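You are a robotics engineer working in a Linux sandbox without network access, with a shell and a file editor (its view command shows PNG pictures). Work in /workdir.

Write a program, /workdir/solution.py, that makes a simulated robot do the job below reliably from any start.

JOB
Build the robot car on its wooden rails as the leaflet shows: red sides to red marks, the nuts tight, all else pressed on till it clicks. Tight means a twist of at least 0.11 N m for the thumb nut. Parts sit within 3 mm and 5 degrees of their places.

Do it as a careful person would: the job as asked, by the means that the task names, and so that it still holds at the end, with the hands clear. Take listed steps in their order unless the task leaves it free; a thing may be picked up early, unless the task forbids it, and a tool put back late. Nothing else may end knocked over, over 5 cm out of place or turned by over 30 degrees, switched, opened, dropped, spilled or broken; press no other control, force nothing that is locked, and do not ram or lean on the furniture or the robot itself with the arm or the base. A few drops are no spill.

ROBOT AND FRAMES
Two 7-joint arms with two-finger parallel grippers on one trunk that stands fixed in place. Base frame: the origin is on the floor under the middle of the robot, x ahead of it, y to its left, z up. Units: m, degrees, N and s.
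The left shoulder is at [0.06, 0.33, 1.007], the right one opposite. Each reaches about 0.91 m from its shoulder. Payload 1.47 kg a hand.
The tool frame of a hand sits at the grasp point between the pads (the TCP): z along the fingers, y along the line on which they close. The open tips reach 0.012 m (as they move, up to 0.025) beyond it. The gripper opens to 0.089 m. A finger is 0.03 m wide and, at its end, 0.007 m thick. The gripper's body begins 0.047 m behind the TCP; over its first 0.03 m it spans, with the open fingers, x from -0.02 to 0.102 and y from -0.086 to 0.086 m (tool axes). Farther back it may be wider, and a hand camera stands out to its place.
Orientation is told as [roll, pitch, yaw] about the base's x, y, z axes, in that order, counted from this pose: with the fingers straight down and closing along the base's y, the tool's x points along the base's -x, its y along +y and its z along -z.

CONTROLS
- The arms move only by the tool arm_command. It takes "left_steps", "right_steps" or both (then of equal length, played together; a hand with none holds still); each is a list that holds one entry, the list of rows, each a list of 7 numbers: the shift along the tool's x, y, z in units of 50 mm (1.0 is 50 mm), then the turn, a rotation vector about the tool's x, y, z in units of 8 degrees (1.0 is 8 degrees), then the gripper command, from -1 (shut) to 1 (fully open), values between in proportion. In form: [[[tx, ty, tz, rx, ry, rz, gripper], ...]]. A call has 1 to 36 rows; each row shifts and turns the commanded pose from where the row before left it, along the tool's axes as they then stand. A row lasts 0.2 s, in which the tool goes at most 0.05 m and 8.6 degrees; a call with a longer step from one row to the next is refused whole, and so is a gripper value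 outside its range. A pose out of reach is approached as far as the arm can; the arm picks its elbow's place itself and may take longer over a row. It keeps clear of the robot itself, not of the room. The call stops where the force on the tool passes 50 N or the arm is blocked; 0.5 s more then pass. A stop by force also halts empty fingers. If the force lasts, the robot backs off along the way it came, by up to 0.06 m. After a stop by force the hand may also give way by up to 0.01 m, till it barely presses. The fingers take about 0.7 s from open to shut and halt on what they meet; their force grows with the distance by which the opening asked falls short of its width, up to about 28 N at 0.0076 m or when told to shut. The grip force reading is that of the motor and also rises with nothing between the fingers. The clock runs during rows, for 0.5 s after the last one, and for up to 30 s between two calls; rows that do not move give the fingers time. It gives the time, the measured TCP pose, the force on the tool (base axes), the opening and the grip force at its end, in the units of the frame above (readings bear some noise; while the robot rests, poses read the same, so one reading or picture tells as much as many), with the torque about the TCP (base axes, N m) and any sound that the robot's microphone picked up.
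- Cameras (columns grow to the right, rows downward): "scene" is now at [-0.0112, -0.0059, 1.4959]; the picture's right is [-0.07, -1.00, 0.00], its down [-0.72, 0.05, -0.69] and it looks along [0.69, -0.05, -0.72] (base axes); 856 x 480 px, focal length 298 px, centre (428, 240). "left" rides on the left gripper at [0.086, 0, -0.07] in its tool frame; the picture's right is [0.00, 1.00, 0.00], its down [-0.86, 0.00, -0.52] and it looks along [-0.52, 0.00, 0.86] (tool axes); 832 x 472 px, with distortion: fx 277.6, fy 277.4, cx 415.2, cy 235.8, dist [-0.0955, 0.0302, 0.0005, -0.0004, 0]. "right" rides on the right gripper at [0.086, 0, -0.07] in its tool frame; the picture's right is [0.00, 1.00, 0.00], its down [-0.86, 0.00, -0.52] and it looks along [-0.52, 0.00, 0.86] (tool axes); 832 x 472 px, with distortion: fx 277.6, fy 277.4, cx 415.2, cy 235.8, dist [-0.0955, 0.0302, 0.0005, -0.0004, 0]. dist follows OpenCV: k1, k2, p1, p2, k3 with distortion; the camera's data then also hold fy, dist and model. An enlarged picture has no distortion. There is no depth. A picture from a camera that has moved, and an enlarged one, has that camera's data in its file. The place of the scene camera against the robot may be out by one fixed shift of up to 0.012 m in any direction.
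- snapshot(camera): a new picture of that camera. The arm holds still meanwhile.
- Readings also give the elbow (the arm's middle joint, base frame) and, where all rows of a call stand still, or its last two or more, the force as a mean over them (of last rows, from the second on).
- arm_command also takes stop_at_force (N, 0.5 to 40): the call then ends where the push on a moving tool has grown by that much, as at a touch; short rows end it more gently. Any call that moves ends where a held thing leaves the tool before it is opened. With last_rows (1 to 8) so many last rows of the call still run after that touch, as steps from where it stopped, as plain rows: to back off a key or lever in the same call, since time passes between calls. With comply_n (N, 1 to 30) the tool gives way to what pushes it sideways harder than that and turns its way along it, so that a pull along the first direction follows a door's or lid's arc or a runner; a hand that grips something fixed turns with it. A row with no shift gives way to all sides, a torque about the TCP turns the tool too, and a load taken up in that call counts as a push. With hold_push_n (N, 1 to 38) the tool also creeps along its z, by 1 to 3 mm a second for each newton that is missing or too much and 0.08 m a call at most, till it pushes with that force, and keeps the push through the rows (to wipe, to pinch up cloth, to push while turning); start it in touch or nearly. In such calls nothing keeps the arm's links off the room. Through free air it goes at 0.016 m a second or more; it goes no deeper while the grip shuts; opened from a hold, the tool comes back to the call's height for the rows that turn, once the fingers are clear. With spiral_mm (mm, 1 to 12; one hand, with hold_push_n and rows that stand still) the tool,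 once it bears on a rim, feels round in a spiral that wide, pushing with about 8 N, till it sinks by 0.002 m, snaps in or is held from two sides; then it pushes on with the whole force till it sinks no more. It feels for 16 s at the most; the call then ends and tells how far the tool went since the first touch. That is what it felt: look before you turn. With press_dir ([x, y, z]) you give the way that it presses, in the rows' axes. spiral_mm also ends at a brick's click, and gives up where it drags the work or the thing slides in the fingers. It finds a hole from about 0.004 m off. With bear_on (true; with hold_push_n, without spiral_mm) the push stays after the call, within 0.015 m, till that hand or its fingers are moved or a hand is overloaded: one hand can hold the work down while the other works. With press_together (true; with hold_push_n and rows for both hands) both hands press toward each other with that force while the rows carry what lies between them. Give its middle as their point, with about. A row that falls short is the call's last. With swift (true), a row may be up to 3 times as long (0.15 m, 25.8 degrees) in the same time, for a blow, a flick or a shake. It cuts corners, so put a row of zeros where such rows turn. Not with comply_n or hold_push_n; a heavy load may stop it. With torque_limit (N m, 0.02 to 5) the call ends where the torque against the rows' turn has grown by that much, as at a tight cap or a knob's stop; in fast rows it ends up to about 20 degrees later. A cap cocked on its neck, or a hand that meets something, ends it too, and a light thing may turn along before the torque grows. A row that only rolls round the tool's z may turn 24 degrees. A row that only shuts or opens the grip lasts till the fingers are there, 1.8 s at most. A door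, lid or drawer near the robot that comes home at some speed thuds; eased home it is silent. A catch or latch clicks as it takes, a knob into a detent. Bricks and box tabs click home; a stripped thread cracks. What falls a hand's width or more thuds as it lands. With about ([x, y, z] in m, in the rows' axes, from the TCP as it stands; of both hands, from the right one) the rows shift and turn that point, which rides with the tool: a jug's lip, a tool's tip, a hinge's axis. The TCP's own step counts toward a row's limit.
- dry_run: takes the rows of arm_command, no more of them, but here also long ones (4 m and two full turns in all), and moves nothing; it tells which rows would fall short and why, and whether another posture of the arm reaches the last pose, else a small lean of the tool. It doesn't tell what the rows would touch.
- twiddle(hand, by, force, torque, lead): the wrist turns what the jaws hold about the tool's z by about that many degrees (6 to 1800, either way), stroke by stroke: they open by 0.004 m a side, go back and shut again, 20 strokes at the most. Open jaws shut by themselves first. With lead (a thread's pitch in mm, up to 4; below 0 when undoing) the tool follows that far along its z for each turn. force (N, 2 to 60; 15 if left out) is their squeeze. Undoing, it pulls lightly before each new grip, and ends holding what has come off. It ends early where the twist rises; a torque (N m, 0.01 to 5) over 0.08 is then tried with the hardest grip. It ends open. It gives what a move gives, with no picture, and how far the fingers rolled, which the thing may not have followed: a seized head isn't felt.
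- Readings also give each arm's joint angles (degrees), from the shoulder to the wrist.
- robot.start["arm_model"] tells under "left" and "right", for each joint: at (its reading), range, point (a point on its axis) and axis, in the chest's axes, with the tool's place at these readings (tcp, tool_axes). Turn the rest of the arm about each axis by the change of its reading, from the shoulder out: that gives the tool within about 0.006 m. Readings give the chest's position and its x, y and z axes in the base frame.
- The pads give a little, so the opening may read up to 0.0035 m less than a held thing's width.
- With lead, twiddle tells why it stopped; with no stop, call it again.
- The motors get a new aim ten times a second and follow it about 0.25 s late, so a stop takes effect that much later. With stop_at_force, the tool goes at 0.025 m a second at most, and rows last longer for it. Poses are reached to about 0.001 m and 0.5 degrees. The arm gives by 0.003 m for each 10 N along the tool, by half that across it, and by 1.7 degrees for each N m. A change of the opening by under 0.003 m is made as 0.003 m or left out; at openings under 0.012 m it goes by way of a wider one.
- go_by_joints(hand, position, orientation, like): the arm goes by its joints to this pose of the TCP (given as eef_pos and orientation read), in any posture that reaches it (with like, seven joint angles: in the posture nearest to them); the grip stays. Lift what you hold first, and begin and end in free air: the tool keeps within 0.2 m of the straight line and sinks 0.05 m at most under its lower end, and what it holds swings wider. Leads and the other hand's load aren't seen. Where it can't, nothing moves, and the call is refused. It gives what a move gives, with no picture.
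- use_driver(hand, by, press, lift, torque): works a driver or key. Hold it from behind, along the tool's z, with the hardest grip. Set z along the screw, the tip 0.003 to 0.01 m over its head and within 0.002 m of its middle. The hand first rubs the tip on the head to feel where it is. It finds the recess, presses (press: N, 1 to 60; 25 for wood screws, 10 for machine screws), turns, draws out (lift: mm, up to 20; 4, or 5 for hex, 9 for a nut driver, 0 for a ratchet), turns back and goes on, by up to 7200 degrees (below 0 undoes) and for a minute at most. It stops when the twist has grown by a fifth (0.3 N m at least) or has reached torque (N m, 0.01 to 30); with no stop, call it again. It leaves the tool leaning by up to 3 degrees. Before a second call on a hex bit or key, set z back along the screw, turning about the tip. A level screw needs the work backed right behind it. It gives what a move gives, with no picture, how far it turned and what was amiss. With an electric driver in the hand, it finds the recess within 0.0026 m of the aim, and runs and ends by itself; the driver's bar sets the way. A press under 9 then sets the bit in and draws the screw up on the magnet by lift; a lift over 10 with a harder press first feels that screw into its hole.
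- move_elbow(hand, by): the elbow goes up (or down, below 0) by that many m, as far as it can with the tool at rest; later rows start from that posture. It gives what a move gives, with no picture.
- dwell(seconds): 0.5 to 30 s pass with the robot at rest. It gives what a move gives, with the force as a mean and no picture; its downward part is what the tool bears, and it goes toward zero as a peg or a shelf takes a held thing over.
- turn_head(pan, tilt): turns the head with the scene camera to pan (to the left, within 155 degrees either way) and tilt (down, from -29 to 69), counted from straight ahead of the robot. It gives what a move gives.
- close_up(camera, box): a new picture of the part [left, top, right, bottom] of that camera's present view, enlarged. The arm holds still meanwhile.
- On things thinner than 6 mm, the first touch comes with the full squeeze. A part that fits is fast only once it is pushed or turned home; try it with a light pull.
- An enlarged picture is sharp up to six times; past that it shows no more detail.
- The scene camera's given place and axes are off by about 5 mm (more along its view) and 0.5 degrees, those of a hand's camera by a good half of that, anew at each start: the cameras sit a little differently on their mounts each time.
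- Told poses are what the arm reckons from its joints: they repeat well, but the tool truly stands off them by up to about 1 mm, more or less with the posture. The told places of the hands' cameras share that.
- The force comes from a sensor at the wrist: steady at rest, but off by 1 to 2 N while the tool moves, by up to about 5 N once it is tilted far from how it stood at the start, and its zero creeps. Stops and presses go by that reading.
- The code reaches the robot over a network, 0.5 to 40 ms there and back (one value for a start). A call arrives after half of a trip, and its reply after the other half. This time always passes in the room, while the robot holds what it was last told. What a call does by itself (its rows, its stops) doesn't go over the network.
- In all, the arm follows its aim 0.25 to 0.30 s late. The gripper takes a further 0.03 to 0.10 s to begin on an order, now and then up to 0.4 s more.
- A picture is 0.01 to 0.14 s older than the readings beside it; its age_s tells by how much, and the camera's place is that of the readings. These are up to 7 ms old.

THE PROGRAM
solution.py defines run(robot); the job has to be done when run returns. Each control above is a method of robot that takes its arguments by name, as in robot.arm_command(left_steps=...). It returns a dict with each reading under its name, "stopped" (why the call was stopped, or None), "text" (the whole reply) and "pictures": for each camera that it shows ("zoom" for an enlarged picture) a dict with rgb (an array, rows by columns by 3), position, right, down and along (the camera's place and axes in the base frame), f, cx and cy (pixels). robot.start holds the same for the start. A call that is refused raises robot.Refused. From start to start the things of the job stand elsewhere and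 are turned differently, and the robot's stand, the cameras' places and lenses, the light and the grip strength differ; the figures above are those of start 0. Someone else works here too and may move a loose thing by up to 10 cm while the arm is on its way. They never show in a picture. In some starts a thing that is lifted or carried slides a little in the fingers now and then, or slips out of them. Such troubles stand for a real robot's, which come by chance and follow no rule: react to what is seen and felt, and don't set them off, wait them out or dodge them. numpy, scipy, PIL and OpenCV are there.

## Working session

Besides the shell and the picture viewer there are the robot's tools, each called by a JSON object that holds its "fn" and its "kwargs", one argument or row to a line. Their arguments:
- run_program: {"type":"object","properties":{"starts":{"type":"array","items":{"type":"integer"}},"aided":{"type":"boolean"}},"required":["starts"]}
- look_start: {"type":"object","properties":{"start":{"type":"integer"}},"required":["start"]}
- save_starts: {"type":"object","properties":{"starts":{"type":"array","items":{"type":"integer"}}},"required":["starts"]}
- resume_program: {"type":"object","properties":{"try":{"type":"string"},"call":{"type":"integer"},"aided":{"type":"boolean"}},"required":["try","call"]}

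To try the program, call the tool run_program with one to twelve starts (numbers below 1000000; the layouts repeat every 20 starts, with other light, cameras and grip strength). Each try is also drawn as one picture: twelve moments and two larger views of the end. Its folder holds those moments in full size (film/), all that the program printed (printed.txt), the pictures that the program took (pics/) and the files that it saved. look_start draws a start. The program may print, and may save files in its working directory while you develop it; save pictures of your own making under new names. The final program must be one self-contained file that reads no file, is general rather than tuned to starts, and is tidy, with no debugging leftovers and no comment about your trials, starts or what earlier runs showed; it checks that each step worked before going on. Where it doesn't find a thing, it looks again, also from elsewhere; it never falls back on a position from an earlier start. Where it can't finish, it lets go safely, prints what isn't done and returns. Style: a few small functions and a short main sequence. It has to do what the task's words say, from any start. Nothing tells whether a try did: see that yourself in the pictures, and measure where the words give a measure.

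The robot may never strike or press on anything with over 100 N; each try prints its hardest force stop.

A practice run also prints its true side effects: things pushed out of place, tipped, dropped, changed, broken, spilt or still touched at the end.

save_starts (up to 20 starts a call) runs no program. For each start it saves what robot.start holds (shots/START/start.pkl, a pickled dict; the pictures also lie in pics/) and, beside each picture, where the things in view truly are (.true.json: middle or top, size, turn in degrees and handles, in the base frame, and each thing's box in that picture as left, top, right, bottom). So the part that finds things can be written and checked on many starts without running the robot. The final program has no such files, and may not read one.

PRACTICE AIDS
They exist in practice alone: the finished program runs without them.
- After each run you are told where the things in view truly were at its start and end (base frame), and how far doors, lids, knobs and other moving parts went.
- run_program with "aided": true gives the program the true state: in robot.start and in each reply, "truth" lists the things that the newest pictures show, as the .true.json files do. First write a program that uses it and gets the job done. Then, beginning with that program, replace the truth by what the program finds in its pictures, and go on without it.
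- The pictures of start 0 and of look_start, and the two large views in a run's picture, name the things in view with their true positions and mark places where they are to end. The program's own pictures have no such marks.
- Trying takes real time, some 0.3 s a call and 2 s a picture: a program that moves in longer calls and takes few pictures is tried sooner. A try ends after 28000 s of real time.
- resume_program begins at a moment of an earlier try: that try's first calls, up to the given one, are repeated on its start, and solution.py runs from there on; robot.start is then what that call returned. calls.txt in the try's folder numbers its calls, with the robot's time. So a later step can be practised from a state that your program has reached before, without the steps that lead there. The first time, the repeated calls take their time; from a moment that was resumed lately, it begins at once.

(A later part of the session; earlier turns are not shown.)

```bash
cd /workdir; cat src/geom.py src/see.py
```

```text
import collections
import contextlib
import functools
import itertools

import cv2
import numpy as np
from scipy.spatial import ConvexHull, cKDTree
from scipy.spatial.transform import Rotation

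# ---------------------------------------------------------------- poses (mm, degrees)

UP = np.array([0, 0, 1.0])
SIDES = (1, -1)


def shift(x=0.0, y=0.0, z=0.0):
    pose = np.eye(4)
    pose[:3, 3] = x, y, z
    return pose


def turn(x=0.0, y=0.0, z=0.0):
    """The pose turned by this rotation vector."""
    pose = np.eye(4)
    pose[:3, :3] = Rotation.from_rotvec([x, y, z], degrees=True).as_matrix()
    return pose


def inv(pose):
    return np.linalg.inv(pose)


def place(pose, points):
    return np.asarray(points, float) @ pose[:3, :3].T + pose[:3, 3]


def twist(pose):
    """A pose as six numbers: its shift and its rotation vector."""
    return np.r_[pose[:3, 3], Rotation.from_matrix(pose[:3, :3]).as_rotvec(degrees=True)]


def untwist(six):
    return shift(*six[:3]) @ turn(*six[3:])


def heading(pose):
    return np.degrees(np.arctan2(pose[1, 0], pose[0, 0]))


def leaning(lean, yaw=0.0):
    """Fingers down and leaning ahead, with the hand's camera on the side away from the robot."""
    return turn(z=yaw) @ turn(y=-lean) @ turn(x=180)


def sideways(side):
    """Fingers down and leaning ahead, one behind the other, with the camera to the left (1) or right (-1)."""
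    return turn(y=-25) @ leaning(0, 90 * side)


def lifted(pose, height):
    return shift(z=height) @ pose


def at_height(pose, height):
    return lifted(pose, height - pose[2, 3])


def level(pose):
    return shift(*pose[:3, 3]) @ turn(z=heading(pose))


def spins(axis, count=24):
    """Poses turned in even steps about an axis (0, 1, 2)."""
    return np.array([turn(*np.eye(3)[axis] * 360 * k / count) for k in range(count)])


def angle(a, b):
    """By how much poses are turned against each other."""
    return np.degrees(np.arccos(np.clip(((a * b)[..., :3, :3].sum(axis=(-2, -1)) - 1) / 2, -1, 1)))


def unit(vectors):
    return vectors / (np.linalg.norm(vectors, axis=-1, keepdims=True) + 1e-12)


# ---------------------------------------------------------------- shapes


class Solid:
    """A convex piece of a thing: the hull of some points, grown by a fillet."""

    def __init__(self, points, colour, fillet=0.0):
        self.points, self.colour, self.fillet = np.array(points, float), colour, fillet
        self.planes = np.unique(ConvexHull(self.points).equations.round(5), axis=0)
        self.planes[:, 3] -= fillet
        self.middle = self.points.mean(axis=0)
        self.radius = np.linalg.norm(self.points - self.middle, axis=1).max() + 2 * fillet

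    def moved(self, pose):
        return Solid(place(pose, self.points), self.colour, self.fillet)

    def holds(self, point):
        return (self.planes @ [*point, 1]).max() < 1.5

    def depth(self, eye, rays):
        """How far each ray from the eye goes till it meets the solid."""
        way, depth = self.middle - eye, np.full(len(rays), np.inf)
        near = (rays @ way) ** 2 > way @ way - self.radius ** 2
        slope = np.float32(rays[near] @ self.planes[:, :3].T + 1e-12)
        far = np.float32(-self.planes[:, :3] @ eye - self.planes[:, 3]) / slope
        enter = (far * (slope < 0)).max(axis=1)
        leave = np.where(slope > 0, far, np.inf).min(axis=1)
        depth[near] = np.where(enter < leave, enter, np.inf)
        return depth

    def outline(self, eye, step):
        """Points along the outline as seen from the eye, and their outward normals."""
        look = unit(self.middle - eye)
        across = unit(np.cross(look, [0.83, 0.41, 0.37]))
        rays = self.points - eye
        flat = rays @ np.c_[across, np.cross(look, across)] / (rays @ look)[:, None]
        ring = cv2.convexHull(np.float32(flat * 1000), returnPoints=False)[:, 0]
        start, side = self.points[ring], self.points[np.roll(ring, -1)] - self.points[ring]
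        normal = np.cross(side, unit(start - eye))
        length = np.linalg.norm(normal, axis=1)
        ends = np.cumsum(length)
        at = np.arange(step / 2, ends[-1], step)
        k = np.searchsorted(ends, at)
        part = 1 - (ends[k] - at) / length[k]
        return start[k] + side[k] * part[:, None] + unit(normal[k]) * self.fillet, unit(normal[k])


def box(colour, x, y, z, fillet=0.0):
    """A box over these spans; one number stands for a span about the middle."""
    spans = [(-s / 2, s / 2) if np.isscalar(s) else sorted(s) for s in (x, y, z)]
    corners = itertools.product(*[(low + fillet, high - fillet) for low, high in spans])
    return Solid(list(corners), colour, fillet)


def rod(colour, axis, centre, *rings):
    """A turned piece along an axis (0, 1, 2) through centre; each ring is (place, diameter)."""
    angle = np.linspace(0, 2 * np.pi, 24 if rings[0][1] < 25 else 48, endpoint=False)
    circle = np.c_[np.cos(angle), np.sin(angle)] / 2
    return Solid(np.vstack([np.insert(centre + circle * width, axis, at, axis=1)
                            for at, width in rings]), colour)


def disc(colour, centre, height, width):
    return rod(colour, 2, centre, (height, width), (height + 0.05, width))


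def tip_reach(gap):
    """How far the finger tips stand beyond the TCP; the linkage swings them on an arc."""
    return np.sqrt(55 ** 2 - (gap / 2 - 9) ** 2) - 29.94


def fingers(gap):
    """Pads, finger plates and knuckles in the tool frame."""
    tip = tip_reach(gap)

    def slab(inner, outer, half, end, bevel):
        profile = (half, tip - 39), (half, end - bevel), (half - bevel, end)
        return [Solid([(e * x, s * (gap / 2 + y), z) for e in SIDES for y in (inner, outer)
                       for x, z in profile], 'finger') for s in SIDES]

    return (slab(0, 2, 14.7, tip - 1.35, 1.85) + slab(2, 7, 15.8, tip, 2.35)
            + slab(7, 14, 7.8, tip - 11.55, 0.01))


def linkage(gap):
    """Roughly what the links behind the fingers hide."""
    tip = tip_reach(gap)
    return [box('finger', 36, (s * (gap / 2 - 1), s * (gap / 2 + 40)), (tip - 80, tip - 33)) for s in SIDES]


# ---------------------------------------------------------------- seeing
# A thing in the scene is a pair: its solids and its pose.


class View:
    """An undistorted picture with its camera's pose."""

    def __init__(self, picture, correction=np.eye(4)):
        self.rgb, self.f = picture['rgb'], picture['f']
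        self.centre = np.array([picture['cx'], picture['cy']]) - 0.5
        self.size = np.array(self.rgb.shape[1::-1])
        self.told = shift(*1000 * np.asarray(picture['position']))
        axes = np.c_[picture['right'], picture['down'], picture['along']]
        self.told[:3, :3] = Rotation.from_matrix(axes).as_matrix()
        self.pose = self.told @ correction
        self.smooth = cv2.GaussianBlur(np.float32(self.rgb), (0, 0), 1.1)
        self.edge_maps = None

    def balanced(self):
        """The picture with the mat in its usual colour."""
        red, green, blue = np.moveaxis(self.smooth, -1, 0)
        mat = self.smooth[(blue > 1.3 * red) & (blue < 2.3 * red) & (blue > 1.1 * green)]
        return self.smooth * np.float32([86, 116, 146] / np.median(mat, axis=0) if len(mat) > 5000 else 1)

    def masks(self):
        return colour_masks(self.balanced)

    def layers(self):
        steel = 0.7 + 0.3 * (self.masks['grey'] | self.masks['gold']) - 0.6 * self.masks['black']
        return np.float32([self.masks.get(colour, steel) for colour in COLOURS])

    def pixels(self, points):
        seen = place(inv(self.pose), points)
        return seen[..., :2] / np.maximum(seen[..., 2:], 1) * self.f + self.centre

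    def rays(self, pixels):
        """The rays through these pixels, each as two points."""
        ends = place(self.pose, np.c_[(pixels - self.centre) / self.f, np.ones(len(pixels))])
        return np.stack(np.broadcast_arrays(self.pose[:3, 3], ends), axis=1)

    def shows(self, points, margin=3):
        at = self.pixels(points)
        return ((at > margin) & (at < self.size - 1 - margin)).all(axis=-1)

    def cover(self, things):
        """The pixels that these things take up."""
        mask = np.zeros(self.size[::-1], np.uint8)
        for solids, pose in things:
            for solid in solids:
                hull = cv2.convexHull(np.int32(self.pixels(place(pose, solid.points))))
                cv2.fillConvexPoly(mask, hull, 1)
        return mask

    def at(self, image, pixels, layer=0):
        width, height = map(int, self.size)
        u, v = np.int32(pixels[..., 0] + 0.5).clip(0, width - 1), np.int32(pixels[..., 1] + 0.5).clip(0, height - 1)
        return image.take((layer * height + v) * width + u)

    def edge_distance(self, pixels, angles):
        """Pixels to the nearest edge whose normal lies at about that angle."""
        if self.edge_maps is None:
            slopes = np.array([cv2.Sobel(self.smooth, cv2.CV_32F, *d) for d in ((1, 0), (0, 1))])
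            strongest = (slopes ** 2).sum(axis=0).argmax(axis=-1)
            dx, dy = np.take_along_axis(slopes, strongest[None, ..., None], -1)[..., 0]
            edges = cv2.Canny(np.int16(dx), np.int16(dy), 20, 36, L2gradient=True) > 0
            self.edge_maps = np.array([
                cv2.distanceTransform(np.uint8(~edges | (abs(np.cos(np.arctan2(dy, dx) - a)) < 0.91)),
                                      cv2.DIST_L2, 3) for a in np.arange(8) * np.pi / 8])
        return self.at(self.edge_maps, pixels, np.int32(angles * 8 / np.pi + 8.5) & 7)


def first_hit(things, eye, rays, skip=None):
    """The depth and the colour of what each ray meets first."""
    depth, colour = np.full(len(rays), np.inf), np.full(len(rays), 'mat', object)
    for solids, pose in things:
        own_eye, own_rays = place(inv(pose), eye), rays @ pose[:3, :3]
        for solid in solids:
            if solid is not skip:
                met = solid.depth(own_eye, own_rays)
                colour[met < depth] = solid.colour
                depth = np.minimum(met, depth)
    return depth, colour


def outlines(eye, step, solids, pose, others=()):
    """Points where the thing's outlines should show to the eye, their normals, and which are not of steel."""
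    lines = [solid.outline(place(inv(pose), eye), step) for solid in solids]
    owner = np.concatenate([np.full(len(line[0]), k) for k, line in enumerate(lines)])
    points = place(pose, np.vstack([line[0] for line in lines]))
    normals = np.vstack([line[1] for line in lines]) @ pose[:3, :3].T
    colour = np.array([solid.colour for solid in solids], object)[owner]
    free = np.linalg.norm(points - eye, axis=1) - 0.6 - np.array([s.fillet for s in solids])[owner] / 2
    keep = np.ones(len(points), bool)
    for aside in (-0.5, 0.5):
        rays = unit(points + aside * normals - eye)
        depth, behind = first_hit(others, eye, rays)
        for k, solid in enumerate(solids):
            met = np.where(owner == k, np.inf, first_hit([([solid], pose)], eye, rays)[0])
            behind[met < depth] = solid.colour
            depth = np.minimum(met, depth)
        keep &= depth > free
    keep &= behind != colour
    return points[keep], normals[keep], colour[keep] != 'steel'


def visible_edges(view, solids, pose, others):
    eye = view.pose[:3, 3]
    points, normals, keep = outlines(eye, max(0.8, 6 * np.linalg.norm(eye - pose[:3, 3]) / view.f), solids, pose, others)
    keep = (keep | (abs(pose[2, 2]) < 0.8)) & view.shows(points, 8)  # upright steel mirrors the ground
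    return points[keep], normals[keep]


def edge_offsets(view, points, normals, reach):
    """How far along its normal the picture has an edge near each point (nan: none)."""
    sight = points - view.pose[:3, 3]
    pixel = np.linalg.norm(sight, axis=1).mean() / view.f
    count = int(2 * reach / pixel) + 3
    steps = np.arange(-count, count + 1) * pixel
    across = points[:, None] + normals[:, None] * steps[:, None]
    along = 2 * pixel * unit(np.cross(normals, sight))[:, None]
    colours = sum(cv2.remap(view.smooth, np.float32(view.pixels(across + k * along)), None,
                            cv2.INTER_LINEAR, borderMode=cv2.BORDER_REPLICATE) for k in (-1, 0, 1)) / 3
    slope = np.linalg.norm(colours[:, 2:] - colours[:, :-2], axis=2) / 2
    before, middle, after = slope[:, :-2], slope[:, 1:-1], slope[:, 2:]
    peaks = np.where((middle > before) & (middle >= after) & (middle > 3), middle, 0)
    pick = np.arange(len(points)), (np.sqrt(peaks) * np.exp(-(steps[2:-2] / reach) ** 2 / 2)).argmax(axis=1)
    fine = (before - after)[pick] / (2 * (before + after - 2 * middle)[pick] - 1e-6)
    return np.where(peaks[pick] > 0, steps[2:-2][pick[1]] + pixel * fine, np.nan)


def search(view, points, normals, axes, slack):
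    """The twist about these axes, of about the size of slack, that lays the points on edges best."""
    pick = np.linspace(0, len(points) - 1, min(len(points), 200)).astype(int)
    points, normals = points[pick], normals[pick]
    flat = view.pixels(points + normals) - view.pixels(points)
    angles, scale = np.arctan2(flat[:, 1], flat[:, 0]), np.linalg.norm(flat, axis=1)
    own, dice = place(inv(axes), points), np.random.default_rng(0)
    tries = dice.uniform(-2, 2, (2500, 6)) * slack * dice.uniform(0.1, 1, (2500, 1)) ** 0.5
    for spread in (0.3, 0.15, 0.07, 0):
        turns = Rotation.from_rotvec(tries[:, 3:], degrees=True).as_matrix()
        moved = place(axes, own @ turns.transpose(0, 2, 1) + tries[:, None, :3])
        miss = np.minimum(view.edge_distance(view.pixels(moved), angles) / scale, 1.5).mean(axis=1)
        best = tries[np.argsort(miss + 0.005 * ((tries / slack) ** 2).sum(axis=1))[:20]]
        tries = np.vstack([best, np.repeat(best, 40, axis=0) + dice.normal(0, spread, (800, 6)) * slack])
    return best[0]


def fit(view, solids, pose, slack, others=(), axes=None, least=12):
    """Fit a thing's outlines to the picture. Gives its pose and the share of outline that was found.

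    slack tells how far off the given pose may be (mm, degrees) along and about the axes.
    """
    axes = pose if axes is None else axes
    slack, start, found = np.array(slack, float), inv(axes) @ pose, 0.0
    points, normals = visible_edges(view, solids, pose, others)
    if len(points) < least:
        return pose, found
    six = search(view, points, normals, axes, slack)
    coarse = max(1, np.linalg.norm(points - view.pose[:3, 3], axis=1).mean() / view.f / 0.35)
    for reach in coarse * np.array([0.9, 0.6, 0.4, 0.3, 0.3]):
        pose = axes @ untwist(six) @ start
        points, normals = visible_edges(view, solids, pose, others)
        if len(points) < least:
            return pose, 0.0
        offsets = edge_offsets(view, points, normals, reach)
        found, seen = np.mean(abs(offsets) < 0.35 * coarse), np.isfinite(offsets)
        arms, ways = place(inv(axes), points[seen]) - six[:3], normals[seen] @ axes[:3, :3]
        slopes = np.c_[ways, np.radians(np.cross(arms, ways))]
        weighted = slopes.T / (1 + (offsets[seen] / reach / 0.4) ** 2) / 0.25 ** 2
        six = six + np.linalg.solve(weighted @ slopes + np.diag(slack ** -2),
                                    weighted @ offsets[seen] - six / slack ** 2)
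    DEV.fitted(view, points, offsets); DEV.count = len(points)  # dev
    return axes @ untwist(six) @ start, found
```

```bash
cd /workdir; cat src/find.py src/hunt.py
```

```text
COLOURS = ['red', 'orange', 'yellow', 'green', 'blue', 'white', 'grey', 'black', 'hole', 'brass', 'collar', 'spokes', 'steel']


def colour_masks(picture):
    """For each colour of the kit, the pixels that may show it."""
    hue, pure, light = cv2.split(cv2.cvtColor(picture / 255, cv2.COLOR_RGB2HSV))

    def tint(middle, spread, least, most=1.0):
        return (abs((hue - middle + 180) % 360 - 180) < spread) & (pure > least) & (pure <= most)

    masks = {'red': tint(355, 22, 0.25), 'orange': tint(27, 12, 0.52), 'yellow': tint(60, 16, 0.3),
             'green': tint(135, 38, 0.22), 'blue': tint(222, 12, 0.53),
             'white': (pure < 0.22) & (light > 0.33), 'grey': (pure < 0.22) & (light > 0.18),
             'black': (pure < 0.3) & (light < 0.47) | (light < 0.2),
             'hole': light < cv2.morphologyEx(light, cv2.MORPH_CLOSE, np.ones((25, 25))) - 0.12,
             'mat': tint(208, 14, 0.27, 0.62), 'wood': tint(38, 9, 0.25, 0.56), 'gold': tint(44, 10, 0.3)}
    masks['brass'] = masks['collar'] = masks['white'] | tint(60, 30, 0.2)
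    masks['spokes'] = masks['yellow'] | masks['black']
    return {colour: np.uint8(mask) if colour in ('white', 'grey', 'brass', 'black')
            else cv2.dilate(np.uint8(mask), np.ones((3, 3))) for colour, mask in masks.items()}


Find = collections.namedtuple('Find', 'score likeness pose shape views')
ANY_HEIGHT = -2, 85
DICE = np.random.default_rng(0)
WAYS = unit(np.array([(np.sqrt(1 - z * z) * np.cos(2.39996 * k), np.sqrt(1 - z * z) * np.sin(2.39996 * k), z)
                      for k, z in enumerate(np.linspace(-1, 1, 300))]))


class Shape:
    """Some solids, and how they look from all round."""

    def __init__(self, solids):
        self.solids = solids
        points = np.vstack([solid.points + solid.fillet * way for solid in solids for way in (*np.eye(3), *-np.eye(3))])
        self.size, self.centre = np.ptp(points, axis=0), (points.min(axis=0) + points.max(axis=0)) / 2
        self.hull = points[ConvexHull(points).vertices]

    @functools.cache
    def look(self, way):
        """From one of the WAYS: eight groups of points of one colour each, points on the outlines,
        and a weight that favours the look which accounts for more edges."""
        eye, radius = self.centre + 220 * WAYS[way], np.linalg.norm(self.size) / 2
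        across = unit(np.cross(WAYS[way], [0.83, 0.41, 0.37]))
        grid = np.mgrid[-1:1:48j, -1:1:48j].reshape(2, -1).T * radius
        rays = unit(self.centre + grid @ [across, np.cross(WAYS[way], across)] - eye)
        depth, colour = first_hit([(self.solids, np.eye(4))], eye, rays)
        if np.mean(colour[colour != 'mat'] == 'steel') > 0.7:
            colour[colour != 'mat'] = 'steel'  # from the side, the ends of a metal part mirror the ground
        names, areas = np.unique(colour[colour != 'mat'], return_counts=True)
        shares = np.cumsum(areas ** 0.5) / np.sum(areas ** 0.5)
        names = names[np.searchsorted(shares, np.arange(0.5, 8) / 8)]
        picks = np.array([DICE.choice(np.flatnonzero(colour == name), 10) for name in names]).ravel()
        points, normals, dull = outlines(eye, radius / 20, self.solids, np.eye(4))
        some = np.flatnonzero(dull | (abs(WAYS[way, 2]) < 0.7))
        weight, some = (len(some) / 150) ** 0.25, some[np.linspace(0, len(some) - 1, 60).astype(int)]
        points = np.vstack([eye + rays[picks] * depth[picks, None], points[some], (points + normals)[some]])
        return np.float32([*points.T, np.ones(len(points))]), np.int32([COLOURS.index(name) for name in names]), weight

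    def likeness(self, view, poses, blur):
        """How well the picture shows the shape at each of these poses, from 0 to 1."""
        eyes = ((view.pose[:3, 3] - poses[:, :3, 3])[:, None] @ poses[:, :3, :3])[:, 0]
        ways, which = np.unique(((eyes - self.centre) @ WAYS.T).argmax(axis=1), return_inverse=True)
        points, colours, weights = (np.array(part)[which] for part in zip(*map(self.look, ways)))
        seen = np.float32(inv(view.pose)[:3] @ poses) @ points
        pixels = seen[:, :2] * (float(view.f) / np.maximum(seen[:, 2:], 1)) + np.float32(view.centre)[:, None]
        patches, edges, beside = np.split(pixels.swapaxes(1, 2), [80, 140], axis=1)
        shares = view.at(view.layers, patches.reshape(-1, 8, 10, 2), colours[..., None]) @ np.full(10, 0.1, np.float32)
        across, down = np.moveaxis(beside - edges, -1, 0)
        misses = view.edge_distance(edges, np.arctan2(down, across)) / (1.3 + float(blur) * np.sqrt(across ** 2 + down ** 2))
        return weights * (np.exp(np.log(shares + 0.2).mean(axis=1)) - 0.2) * (1 - np.minimum(misses, 1).mean(axis=1))

    def lowest(self, poses):
        return (poses[..., 2, :3] @ self.hull.T).min(axis=-1) + poses[..., 2, 3]

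    def apart(self, a, b):
        """How far the shape's centre lies apart at two poses, seen from above."""
        return np.linalg.norm((a - b)[:2] @ [*self.centre, 1])

    def jiggled(self, poses, spread):
        """The poses, shifted and turned about the shape's centre by chance."""
        sixes = DICE.normal(size=(len(poses), 6)) * spread
        moved, centres = poses.copy(), poses[:, :3] @ [*self.centre, 1]
        moved[:, :3, :3] = Rotation.from_rotvec(sixes[:, 3:], degrees=True).as_matrix() @ poses[:, :3, :3]
        moved[:, :3, 3] = centres + sixes[:, :3] - moved[:, :3, :3] @ self.centre
        return moved

    def hunt(self, views, rays, turns, floors, spread):
        """Let a swarm of poses climb to the best likeness; gives that likeness and that pose.

        The swarm starts with these turns on the rays, which are pairs of points. Its lowest points
        stay between the two floors.
        """
        def rate(poses, step):
            lowest = self.lowest(poses)
            poses[:, 2, 3] += np.clip(lowest, *floors) - lowest
            return np.mean([self.likeness(view, poses, 0.5 + 4 * step) for view in views], axis=0)

        poses, (eyes, ends) = turns @ shift(*-self.centre), DICE.choice(rays, len(turns)).swapaxes(0, 1)
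        heights = DICE.uniform(*floors, len(poses)) - self.lowest(poses)
        poses[:, :3, 3] += eyes + (ends - eyes) * ((heights - eyes[:, 2]) / (ends - eyes)[:, 2])[:, None]
        for step in np.geomspace(1, 0.06, 8):
            scores = rate(poses, step)
            for _ in range(5):
                tries = self.jiggled(poses, step * np.array(spread) * DICE.uniform(0.2, 1, (len(poses), 1)))
                rated = rate(tries, step)
                poses[rated > scores], scores = tries[rated > scores], np.maximum(rated, scores)
            order = np.argsort(-scores)
            poses = poses[np.r_[order[:len(poses) // 3], order[:len(poses) // 6 + 1], np.repeat(order[:3], 10)]]
        return scores.max(), poses[0]


def chance_turns(count, lies=None):
    """Turns by chance: any, or else those that only swing one of these lies about the vertical."""
    turns = np.tile(np.eye(4), (count, 1, 1))
    if lies is None:
        turns[:, :3, :3] = Rotation.from_quat(DICE.normal(size=(count, 4))).as_matrix()
        return turns
    turns[:, :3, :3] = Rotation.from_rotvec(DICE.uniform(-np.pi, np.pi, (count, 1)) * UP).as_matrix()
    return turns @ DICE.choice(lies, count)


def patches(view, colour, least, known, within=1):
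    """For each patch of this colour that has so many pixels and is not a known thing's, the rays through it."""
    same = [([solid for solid in solids if solid.colour == colour], pose) for solids, pose in known]
    mask = view.masks[colour] & within & ~cv2.dilate(view.cover(view.hand + same), np.ones((5, 5)))
    count, labels, stats, _ = cv2.connectedComponentsWithStats(cv2.morphologyEx(mask, cv2.MORPH_OPEN, np.ones((4, 4))))
    return [view.rays(np.argwhere(labels == k)[:, ::-1]) for k in range(1, count) if stats[k, 4] > least]


def changes(view, earlier):
    """The pixels about which a lookout differs from an earlier one."""
    corners = [(x, y, -RAILS) for x in (-100, 100) for y in (-200, 200)]
    warp = cv2.getPerspectiveTransform(*[np.float32(each.pixels(place(each.car, corners))) for each in (earlier, view)])
    old, near = cv2.warpPerspective(earlier.balanced, warp, view.size, borderMode=cv2.BORDER_REPLICATE), np.ones((5, 5))
    off = np.maximum(view.balanced - cv2.dilate(old, near), cv2.erode(old, near) - view.balanced).max(axis=2)
    return cv2.dilate(cv2.morphologyEx(np.uint8(off > 22), cv2.MORPH_OPEN, np.ones((3, 3))), near)


def guess(views, kind, rays, mat, heights, effort=1):
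    """Such a part on these rays: as it was laid out or else, where heights are given, lying on the
    mat or anyhow between those heights over it. The usual gets an allowance."""
    size = 2 + kind.size.max() / 12
    flat, free, play = [size, size, 1, 0, 0, 20], [size, size, size, 20, 20, 20], np.array([-1.5, 1.5])
    ways = [(0.08 if kind.laid_out is kind else 0.14, kind.laid_out, chance_turns(200 * effort, [np.eye(4)]), kind.rest + play, flat),
            (0.06, kind, chance_turns(300 * effort, kind.lies), play, flat),
            (0, kind, chance_turns(800 * effort), heights, free)]
    found = []
    for allowance, shape, turns, floors, spread in ways[:1] if heights is None else ways:
        likeness, pose = shape.hunt(views, rays, turns, mat + np.array(floors), spread)
        found.append(Find(likeness + allowance, likeness, pose, shape, views))
    DEV.guess = [round(float(f[0]), 2) for f in found]  # dev
    return max(found, key=lambda find: find.score)


def identify(views, kind, find, mat):
    """A thorough guess in new pictures at a part found before; a second one starts where the first ends."""
    heights = ANY_HEIGHT
    for effort in 2, 4:
        eye, middle = find.views[0].pose[:3, 3], place(find.pose, kind.centre)
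        rays = np.array([(eye, middle + miss) for miss in DICE.normal(0, 3, (200, 3))])
        again = guess(views, kind, rays, mat, heights, effort)
        find = again if find.views is not views or again.score > find.score else find
        heights = np.fmax(place(find.pose, kind.centre)[2] - mat - [0.6 * kind.size.max(), 0.2 * kind.size.min()], -2)
    return find
```

```bash
cd /workdir; cat src/kit.py src/hand.py
```

```text
# ---------------------------------------------------------------- the kit
# Every thing is drawn as it sits on the car: x from the headlights to the motors, z up.

STUDS = [(81, 38), (81, -38), (-47, 45), (-47, -45)]
RAILS = 33  # from the mat to the chassis' top

CHASSIS = [box('orange', 182, 110, (-0.2, 0)),
           box('black', (-29.8, -4.2), 62.7, (0, 11)), box('red', (-29.5, -4.4), (-37.6, -31.4), (0, 0.2)),
           box('black', (-41.4, -37.4), 22.2, (0, 8.5)), box('red', (-66.6, -62.6), 22.2, (0, 8.5)),
           box('black', (-91, -77.5), 36, (0, 9))]
for _s in SIDES:
    CHASSIS += [box('black', (68.5, 71.5), (26 * _s, 44 * _s), (0, 8), 0.8),
                box('black', (55.1, 67.1), (22.1 * _s, 25.1 * _s), (0, 8), 0.8),
                box('black', (1.6, 4.6), (28 * _s, 42 * _s), (0, 8), 0.8),
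                box('black', (30.6, 47.6), (17.1 * _s, 25.1 * _s), (0, 9)),
                box('black', (30.6, 47.6), (44.9 * _s, 52.9 * _s), (0, 9))]
for _stud in STUDS:
    CHASSIS += [rod('steel', 2, _stud, (0, 4), (39, 4)), rod('white', 2, _stud, (39, 4), (49, 4), (50, 2))]
UNDERNEATH = box('mat', 182, 110, (-RAILS, 0))
TABLE = box('mat', 380, 960, (-RAILS - 1, -RAILS))  # as far as the hands can work on it

LIES = np.array([turn(), turn(x=180), turn(x=90), turn(x=-90), turn(y=90), turn(y=-90)])


class Kind(Shape):
    """A sort of part: its shape, how it rests on the mat, and how it is held and set in."""

    def __init__(self, name, solids, width, tips, depth, stand=(), rest=0, alike=spins(2, 1), back=UP,
                 clicks=True, peek=(0, 0), lead=2.4, par=0.7):
        super().__init__(solids)
        self.name = name
        self.width = width  # between the pads
        self.grasps = np.array(tips) @ shift(z=-tip_reach(width))  # the tool's usual poses in the part's frame
        self.depth = depth  # from its first touch with the car to its seat
        self.started = depth - lead  # so near its seat it has surely gone in
        self.laid_out = Shape([*solids, *stand]) if stand else self  # with what it stands in at first
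        self.rest = rest  # how high over the mat it then lies
        self.alike = alike  # the turns after which it is the same again
        self.back = np.array(back)  # the side from which it goes on
        self.clicks = clicks
        self.peek = peek  # how far aside it has to be held for the camera to see its place
        self.par = par  # the likeness that pictures of it usually reach
        self.colour = next(solid.colour for solid in solids if solid.colour != 'steel')
        self.weight = np.average([s.middle for s in solids], 0, [ConvexHull(s.points).volume for s in solids])
        self.lies = np.array([lie for lie in LIES if self.steady(lie)])

    def steady(self, lie):
        """Whether it stays as it is put on the mat."""
        points = place(lie, self.hull - self.weight)
        low = points[:, 2].min()
        foot = points[points[:, 2] < low + 2.2, :2]
        return np.r_[foot.max(axis=0), -foot.min(axis=0)].min() > -0.16 * low


def tips_at(x, z, lean=25):
    """The middle of the finger tips. The hand leans, for it does not reach the car pointing down;
    to reach farther, it leans more about the tips' lower corner."""
    return [shift(x, 0, z) @ leaning(lean) @ shift(-15) @ turn(y=more) @ shift(15) for more in (0, 8, 16)]


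def motor(name, side):
    axis = (0, 11.2)
    return Kind(name, [box('yellow', 37, 19, (0, 22.4), 2),
                       rod('yellow', 0, axis, (-18.5, 19), (-25.4, 19)),
                       rod('steel', 0, axis, (-25.4, 19), (-39.3, 19)),
                       rod('black', 0, axis, (-39.3, 17.6), (-44.5, 17.6)),
                       rod('white', 1, (7.5, 11.2), (9.5 * side, 5.4), (19 * side, 5.4), (20 * side, 3.9))],
                19, tips_at(-3, 16.7), depth=9, clicks=False)


def wheel(name, side):
    tyre = (-13, 50.2), (-11.1, 57.8), (-6.8, 62.1), (6.8, 62.1), (11.1, 57.8), (13, 50.2)
    return Kind(name, [rod('black', 1, (0, 0), *tyre), rod('yellow', 1, (0, 0), (-13 * side, 12), (-25 * side, 12))]
                + [rod('spokes', 1, (0, 0), (13.05 * s, 48), (13.1 * s, 48)) for s in SIDES],
                62, [shift(y=5 * side) @ turn(y=-more) @ sideways(side) @ shift(z=7) for more in (0, 8, 16)],
                depth=11.5, lead=6, alike=spins(1), back=(0, side, 0), par=0.5)


LEFT_MOTOR, RIGHT_MOTOR = motor('left motor', 1), motor('right motor', -1)
LEFT_WHEEL, RIGHT_WHEEL = wheel('left wheel', 1), wheel('right wheel', -1)
STRAP = Kind('strap', [box('white', 12, 30.9, (21.6, 25), 0.9)]
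             + [box('white', 12, (12.4 * s, 15.4 * s), (0, 21.6)) for s in SIDES],
             31, tips_at(8, 18.5), depth=8, alike=spins(2, 2))
PACK = Kind('power pack', [box('green', 18.9, (-19.9, 27.9), (0, 28), 1.5),
                           box('red', 18.9, (-27.9, -20), (0, 28), 1.5), box('white', (-9.55, -9.5), (-15.8, 23.8), (9, 24.3))],
            56, tips_at(6, 19), depth=9)
DRIVER = Kind('motor driver', [box('green', 28, 42, (7.8, 9.3)), box('red', (-14, -11.45), 42, (9.3, 9.35)),
                               box('black', (-5.1, 8.9), 22, (9.3, 24.4))]
              + [box('steel', (12.3 * s, 12.9 * s), 18.5, (0, 7.8)) for s in SIDES]
              + [box('blue', 11, (14.1 * s, 20.5 * s), (9.3, 18.5), 0.5) for s in SIDES],
              42, tips_at(6, 8.8, 20), depth=5.2)
LIGHTS = Kind('headlight bar', [box('black', 9.9, 76, (7, 23), 1.9), box('black', 6, 30, (0, 7))]
              + [rod('white', 0, (y, 15), (-5, 9.6), (-8.3, 9.6)) for y in (-28, -14, 14, 28)],
              76, tips_at(7, 16), depth=7, stand=[box('black', 18.1, 44.1, (-2, 7))])
SPACER = Kind('spacer', [rod('steel', 2, (0, 0), (0, 12), (35.7, 12)),
                         rod('white', 2, (0, 0), (35.7, 11.8), (36, 11.2)), disc('hole', (0, 0), 36, 4.6),
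                         disc('white', (0, 0), -0.05, 11.6), disc('hole', (0, 0), -0.1, 4.6)],
              12, tips_at(8, 31, 30), depth=50, lead=6, clicks=False, par=0.6,
              alike=np.vstack([spins(2), shift(z=36) @ turn(x=180) @ spins(2)]))
DECK = Kind('upper deck', [box('blue', 148, 108, (2.5, 3)), box('black', (-37.8, 13.8), 30.6, (3, 15)),
                           box('black', (41.5, 54.5), 13, (3, 14))]
            + [disc('hole', (x - 17, y), 3, 4.45) for x, y in STUDS],
            30.6, tips_at(4, 10.8), depth=14, rest=14.5, clicks=False, peek=(-70, 0))
NUT = Kind('thumb nut', [rod('steel', 2, (0, 0), (3.5, 18), (11.7, 18)), rod('steel', 2, (0, 0), (0, 8.8), (3.5, 8.8)),
                         disc('brass', (0, 0), 11.7, 18), disc('brass', (0, 0), 3.45, 18), disc('collar', (0, 0), -0.05, 8.8),
                         disc('hole', (0, 0), 11.75, 4.65), disc('hole', (0, 0), -0.1, 4.65)],
           18.5, tips_at(12, 10.2, 32), depth=11, alike=spins(2), clicks=False, par=0.8)
RECEIVER = Kind('receiver', [box('grey', 44.9, 24, (0, 21), 2.1), box('white', 34, 16, (21, 21.05))],
                24, tips_at(6, 18), depth=10, alike=spins(2, 2))
ANTENNA = Kind('antenna', [rod('black', 2, (0, 0), (0, 11), (15.5, 11), (19, 8.5)),
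                           rod('black', 2, (0, 0), (19, 8.5), (64, 7)), rod('brass', 2, (0, 0), (-9, 4.8), (0, 4.8)),
                           rod('red', 2, (0, 0), (63.8, 7.3), (68.2, 7.3)),
                           rod('black', 2, (0, 0), (68.2, 7), (71.5, 7), (74.8, 4.1))],
               8, tips_at(7, 27, 28), depth=9, stand=[box('black', 24, 24, (-11, 0))], alike=spins(2),
               peek=(0, -30), par=0.6)


# ---------------------------------------------------------------- the hands

MOUNT = shift(86, 0, -70) @ turn(-24.4, -24.41, 87.55)  # a hand's camera in its tool frame, as told
OPEN = 89


class Trouble(Exception):
    """A step that did not work."""


class GiveUp(Exception):
    """The job can't go on."""


def fell_short(reply):
    return any('out of reach' in key for key in reply)


class Hand:
    """One arm with its gripper and camera."""

    def __init__(self, robot, name, readings):
        self.robot, self.name, self.readings = robot, name, readings
        self.side = 1 if name == 'left' else -1
        self.lens, self.model = robot.start['pictures'][name], robot.start['arm_model'][name]
        self.shoulder = np.array([60, 330 * self.side, 1007])
        self.opening = OPEN
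        self.part = None  # the kind of part that it holds
        self.held, self.refuge = None, None  # that part's pose in the tool frame, and where it can be left
        self.clicks = 0
        self.posture = None  # its joint angles at the lookout
        self.correction = np.eye(4)  # from the told camera to the true one
        self.bias = np.zeros(3)  # of the TCP's reading against the steadier place of the camera
        self.aim, self.looks = self.pose, 0  # the commanded pose, and how many pictures bear it out

    def call(self, control, **arguments):
        try:
            return getattr(self.robot, control)(**arguments)
        except self.robot.Refused as refusal:
            raise Trouble(str(refusal)) from refusal

    def read(self, what):
        return np.array(self.readings[f'{self.name}_{what}'])

    @property
    def pose(self):
        pose = shift(*1000 * self.read('eef_pos') + self.bias)
        pose[:3, :3] = (Rotation.from_euler('xyz', self.read('orientation'), degrees=True).as_matrix()
                        @ np.diag([-1, 1, -1]))
        return pose

    @property
    def gap(self):
        return 1000 * float(self.read('finger_gap'))

    @property
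    def holding(self):
        return self.read('grip_force') > 8 and self.gap > self.opening + 3

    def rows(self, poses, openings=None):
        """The rows that lead from the commanded pose through these poses."""
        steps = [twist(inv(a) @ b) for a, b in zip([self.aim, *poses], poses)]
        return [[*map(float, six[:3] / 50), *map(float, six[3:] / 8), float(2 * opening / OPEN - 1)]
                for six, opening in zip(steps, openings or itertools.repeat(self.opening))]

    def play(self, poses, openings=None, **options):
        """Run through the poses, a row each, and keep track of the commanded pose."""
        for first in range(0, len(poses), 36):
            way = [self.aim, *poses[first:first + 36]]
            rows = self.rows(way[1:], openings and openings[first:])
            reply = self.call('arm_command', **{self.name + '_steps': [rows]}, **options)
            self.readings.update(reply)
            DEV.reply(self, reply, options)  # dev
            self.aim = way[-1]
            self.clicks += any(sound in str(reply.get('heard')) for sound in ('snap', 'click'))
            if 'lies on the row' in str(reply['stopped']):
                fine = [a @ untwist(k / 20 * twist(inv(a) @ b)) for a, b in zip(way, way[1:]) for k in range(21)]
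                self.aim = min(fine, key=lambda pose: np.linalg.norm(twist(inv(pose) @ self.pose)))
            elif reply['stopped'] or fell_short(reply) or 'hold_push_n' in options:
                self.aim, self.looks = self.pose, 0
            if self.part and 'left the tool' in str(reply['stopped']):
                raise Trouble('the part has slipped out of the fingers')
            if reply['stopped'] or fell_short(reply):
                self.looks = 0
                break
        return reply

    def way(self, poses, stride=45.0, swing=7.5):
        """Even steps along the straight lines through these poses."""
        way = []
        for start, end in zip([self.aim, *poses], poses):
            six = twist(inv(start) @ end)
            count = int(np.ceil(max(np.linalg.norm(six[:3]) / stride, np.linalg.norm(six[3:]) / swing)))
            way += [start @ untwist(six * (k + 1) / count) for k in range(count)]
        return way

    def move(self, *poses, stride=45.0, settle=0, **options):
        if np.linalg.norm((poses[-1] - self.aim)[:3, 3]) > 100:
            self.looks = 0
        return self.play(self.way(poses, stride) + [poses[-1]] * settle or [self.aim], **options)

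    def go(self, *poses, **options):
        """A move that has to reach its end."""
        reply = self.move(*poses, **options)
        if reply['stopped'] or fell_short(reply):
            raise Trouble(reply['stopped'] or f'the {self.name} arm does not reach that far')

    def reaches(self, poses):
        reply = self.call('dry_run', **{self.name + '_steps': [self.rows(poses)]})
        if 'every row is in reach' not in reply['text']: DEV.log('   dry', reply['text'][:300])  # dev
        return 'every row is in reach' in reply['text']

    def press(self, way, force, poses=None, **options):
        """Push with this force along a way in the base frame."""
        way = [float(v) for v in self.aim[:3, :3].T @ unit(np.array(way, float))]
        self.play(poses or [self.aim] * 6, hold_push_n=force, press_dir=way, **options)

    def grip(self, opening):
        self.opening = min(opening, OPEN)
        self.play([self.aim] * 2)

    def look(self, centre, radius):
        """An enlarged picture that shows this much about a point."""
        x, y, depth = place(inv(self.aim @ MOUNT @ self.correction), centre)
        lens, spread = self.lens, (x * x + y * y) / depth ** 2
        scale = lens['f'] * (1 + lens['dist'][0] * spread + lens['dist'][1] * spread ** 2) / depth
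        size = np.array(lens['rgb'].shape[1::-1])
        half = np.clip(radius * lens['f'] / depth / size[1], 1 / 12, 1 / 2) * size
        middle = np.clip([lens['cx'] + x * scale, lens['cy'] + y * scale], half, size - half)
        reply = self.call('close_up', camera=self.name, box=[int(v) for v in (*middle - half, *middle + half)])
        view = View(reply['pictures']['zoom'], self.correction)
        view.tool = view.told @ inv(MOUNT)
        view.hand = [(fingers(self.gap) + linkage(self.gap), view.tool)]
        self.looks += 1
        DEV.drift = twist(inv(self.aim) @ view.tool)  # dev
        self.bias += (view.tool - self.pose)[:3, 3] / min(self.looks, 3)
        self.aim = self.aim @ untwist(twist(inv(self.aim) @ view.tool) / min(self.looks, 3))
        DEV.view(self, view)  # dev
        return view

    def turn_round(self):
        """Roll the wrist, the way its last joint allows, till the camera is on the far side."""
        sense = np.sign(np.dot(self.model['axis'][6], self.model['tool_axes'][2]))
        angle, joint = twist(inv(self.aim) @ leaning(0))[5], self.read('joint angles')[6]
        angle = min((angle - 360, angle, angle + 360), key=lambda a: abs(joint + sense * a))
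        self.play([self.aim @ turn(z=angle * k / 12) for k in range(1, 13)])

    def unwind(self):
        """Take up the first posture again. A far lean can flip the wrist over, which costs it much reach."""
        self.posture = self.posture or self.read('joint angles').tolist()
        if abs(self.read('joint angles') - self.posture).max() > 75:
            DEV.log('UNWIND', self.name, self.read('joint angles'), self.posture)  # dev
            self.readings.update(self.call('go_by_joints', hand=self.name, position=self.read('eef_pos').tolist(),
                                           orientation=self.read('orientation').tolist(), like=self.posture))
            self.aim, self.looks = self.pose, 0
            DEV.log('  unwound', self.read('joint angles'), DEV.tool(self.pose))  # dev

    def calibrate(self):
        """Find where the camera truly sits, from its picture of the fingers."""
        for opening, slack in (60, 4), (24, 0.5):
            self.grip(opening)
            view = self.look(place(self.aim, [0, 0, 8]), 27)
            seen, found = fit(view, fingers(self.gap), view.tool, [slack] * 3 + [0.15] * 3,
                              [(linkage(self.gap), view.tool)])
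            self.correction = inv(MOUNT) @ inv(seen) @ view.pose
            DEV.log('calibrate', self.name, twist(self.correction), found)  # dev
```

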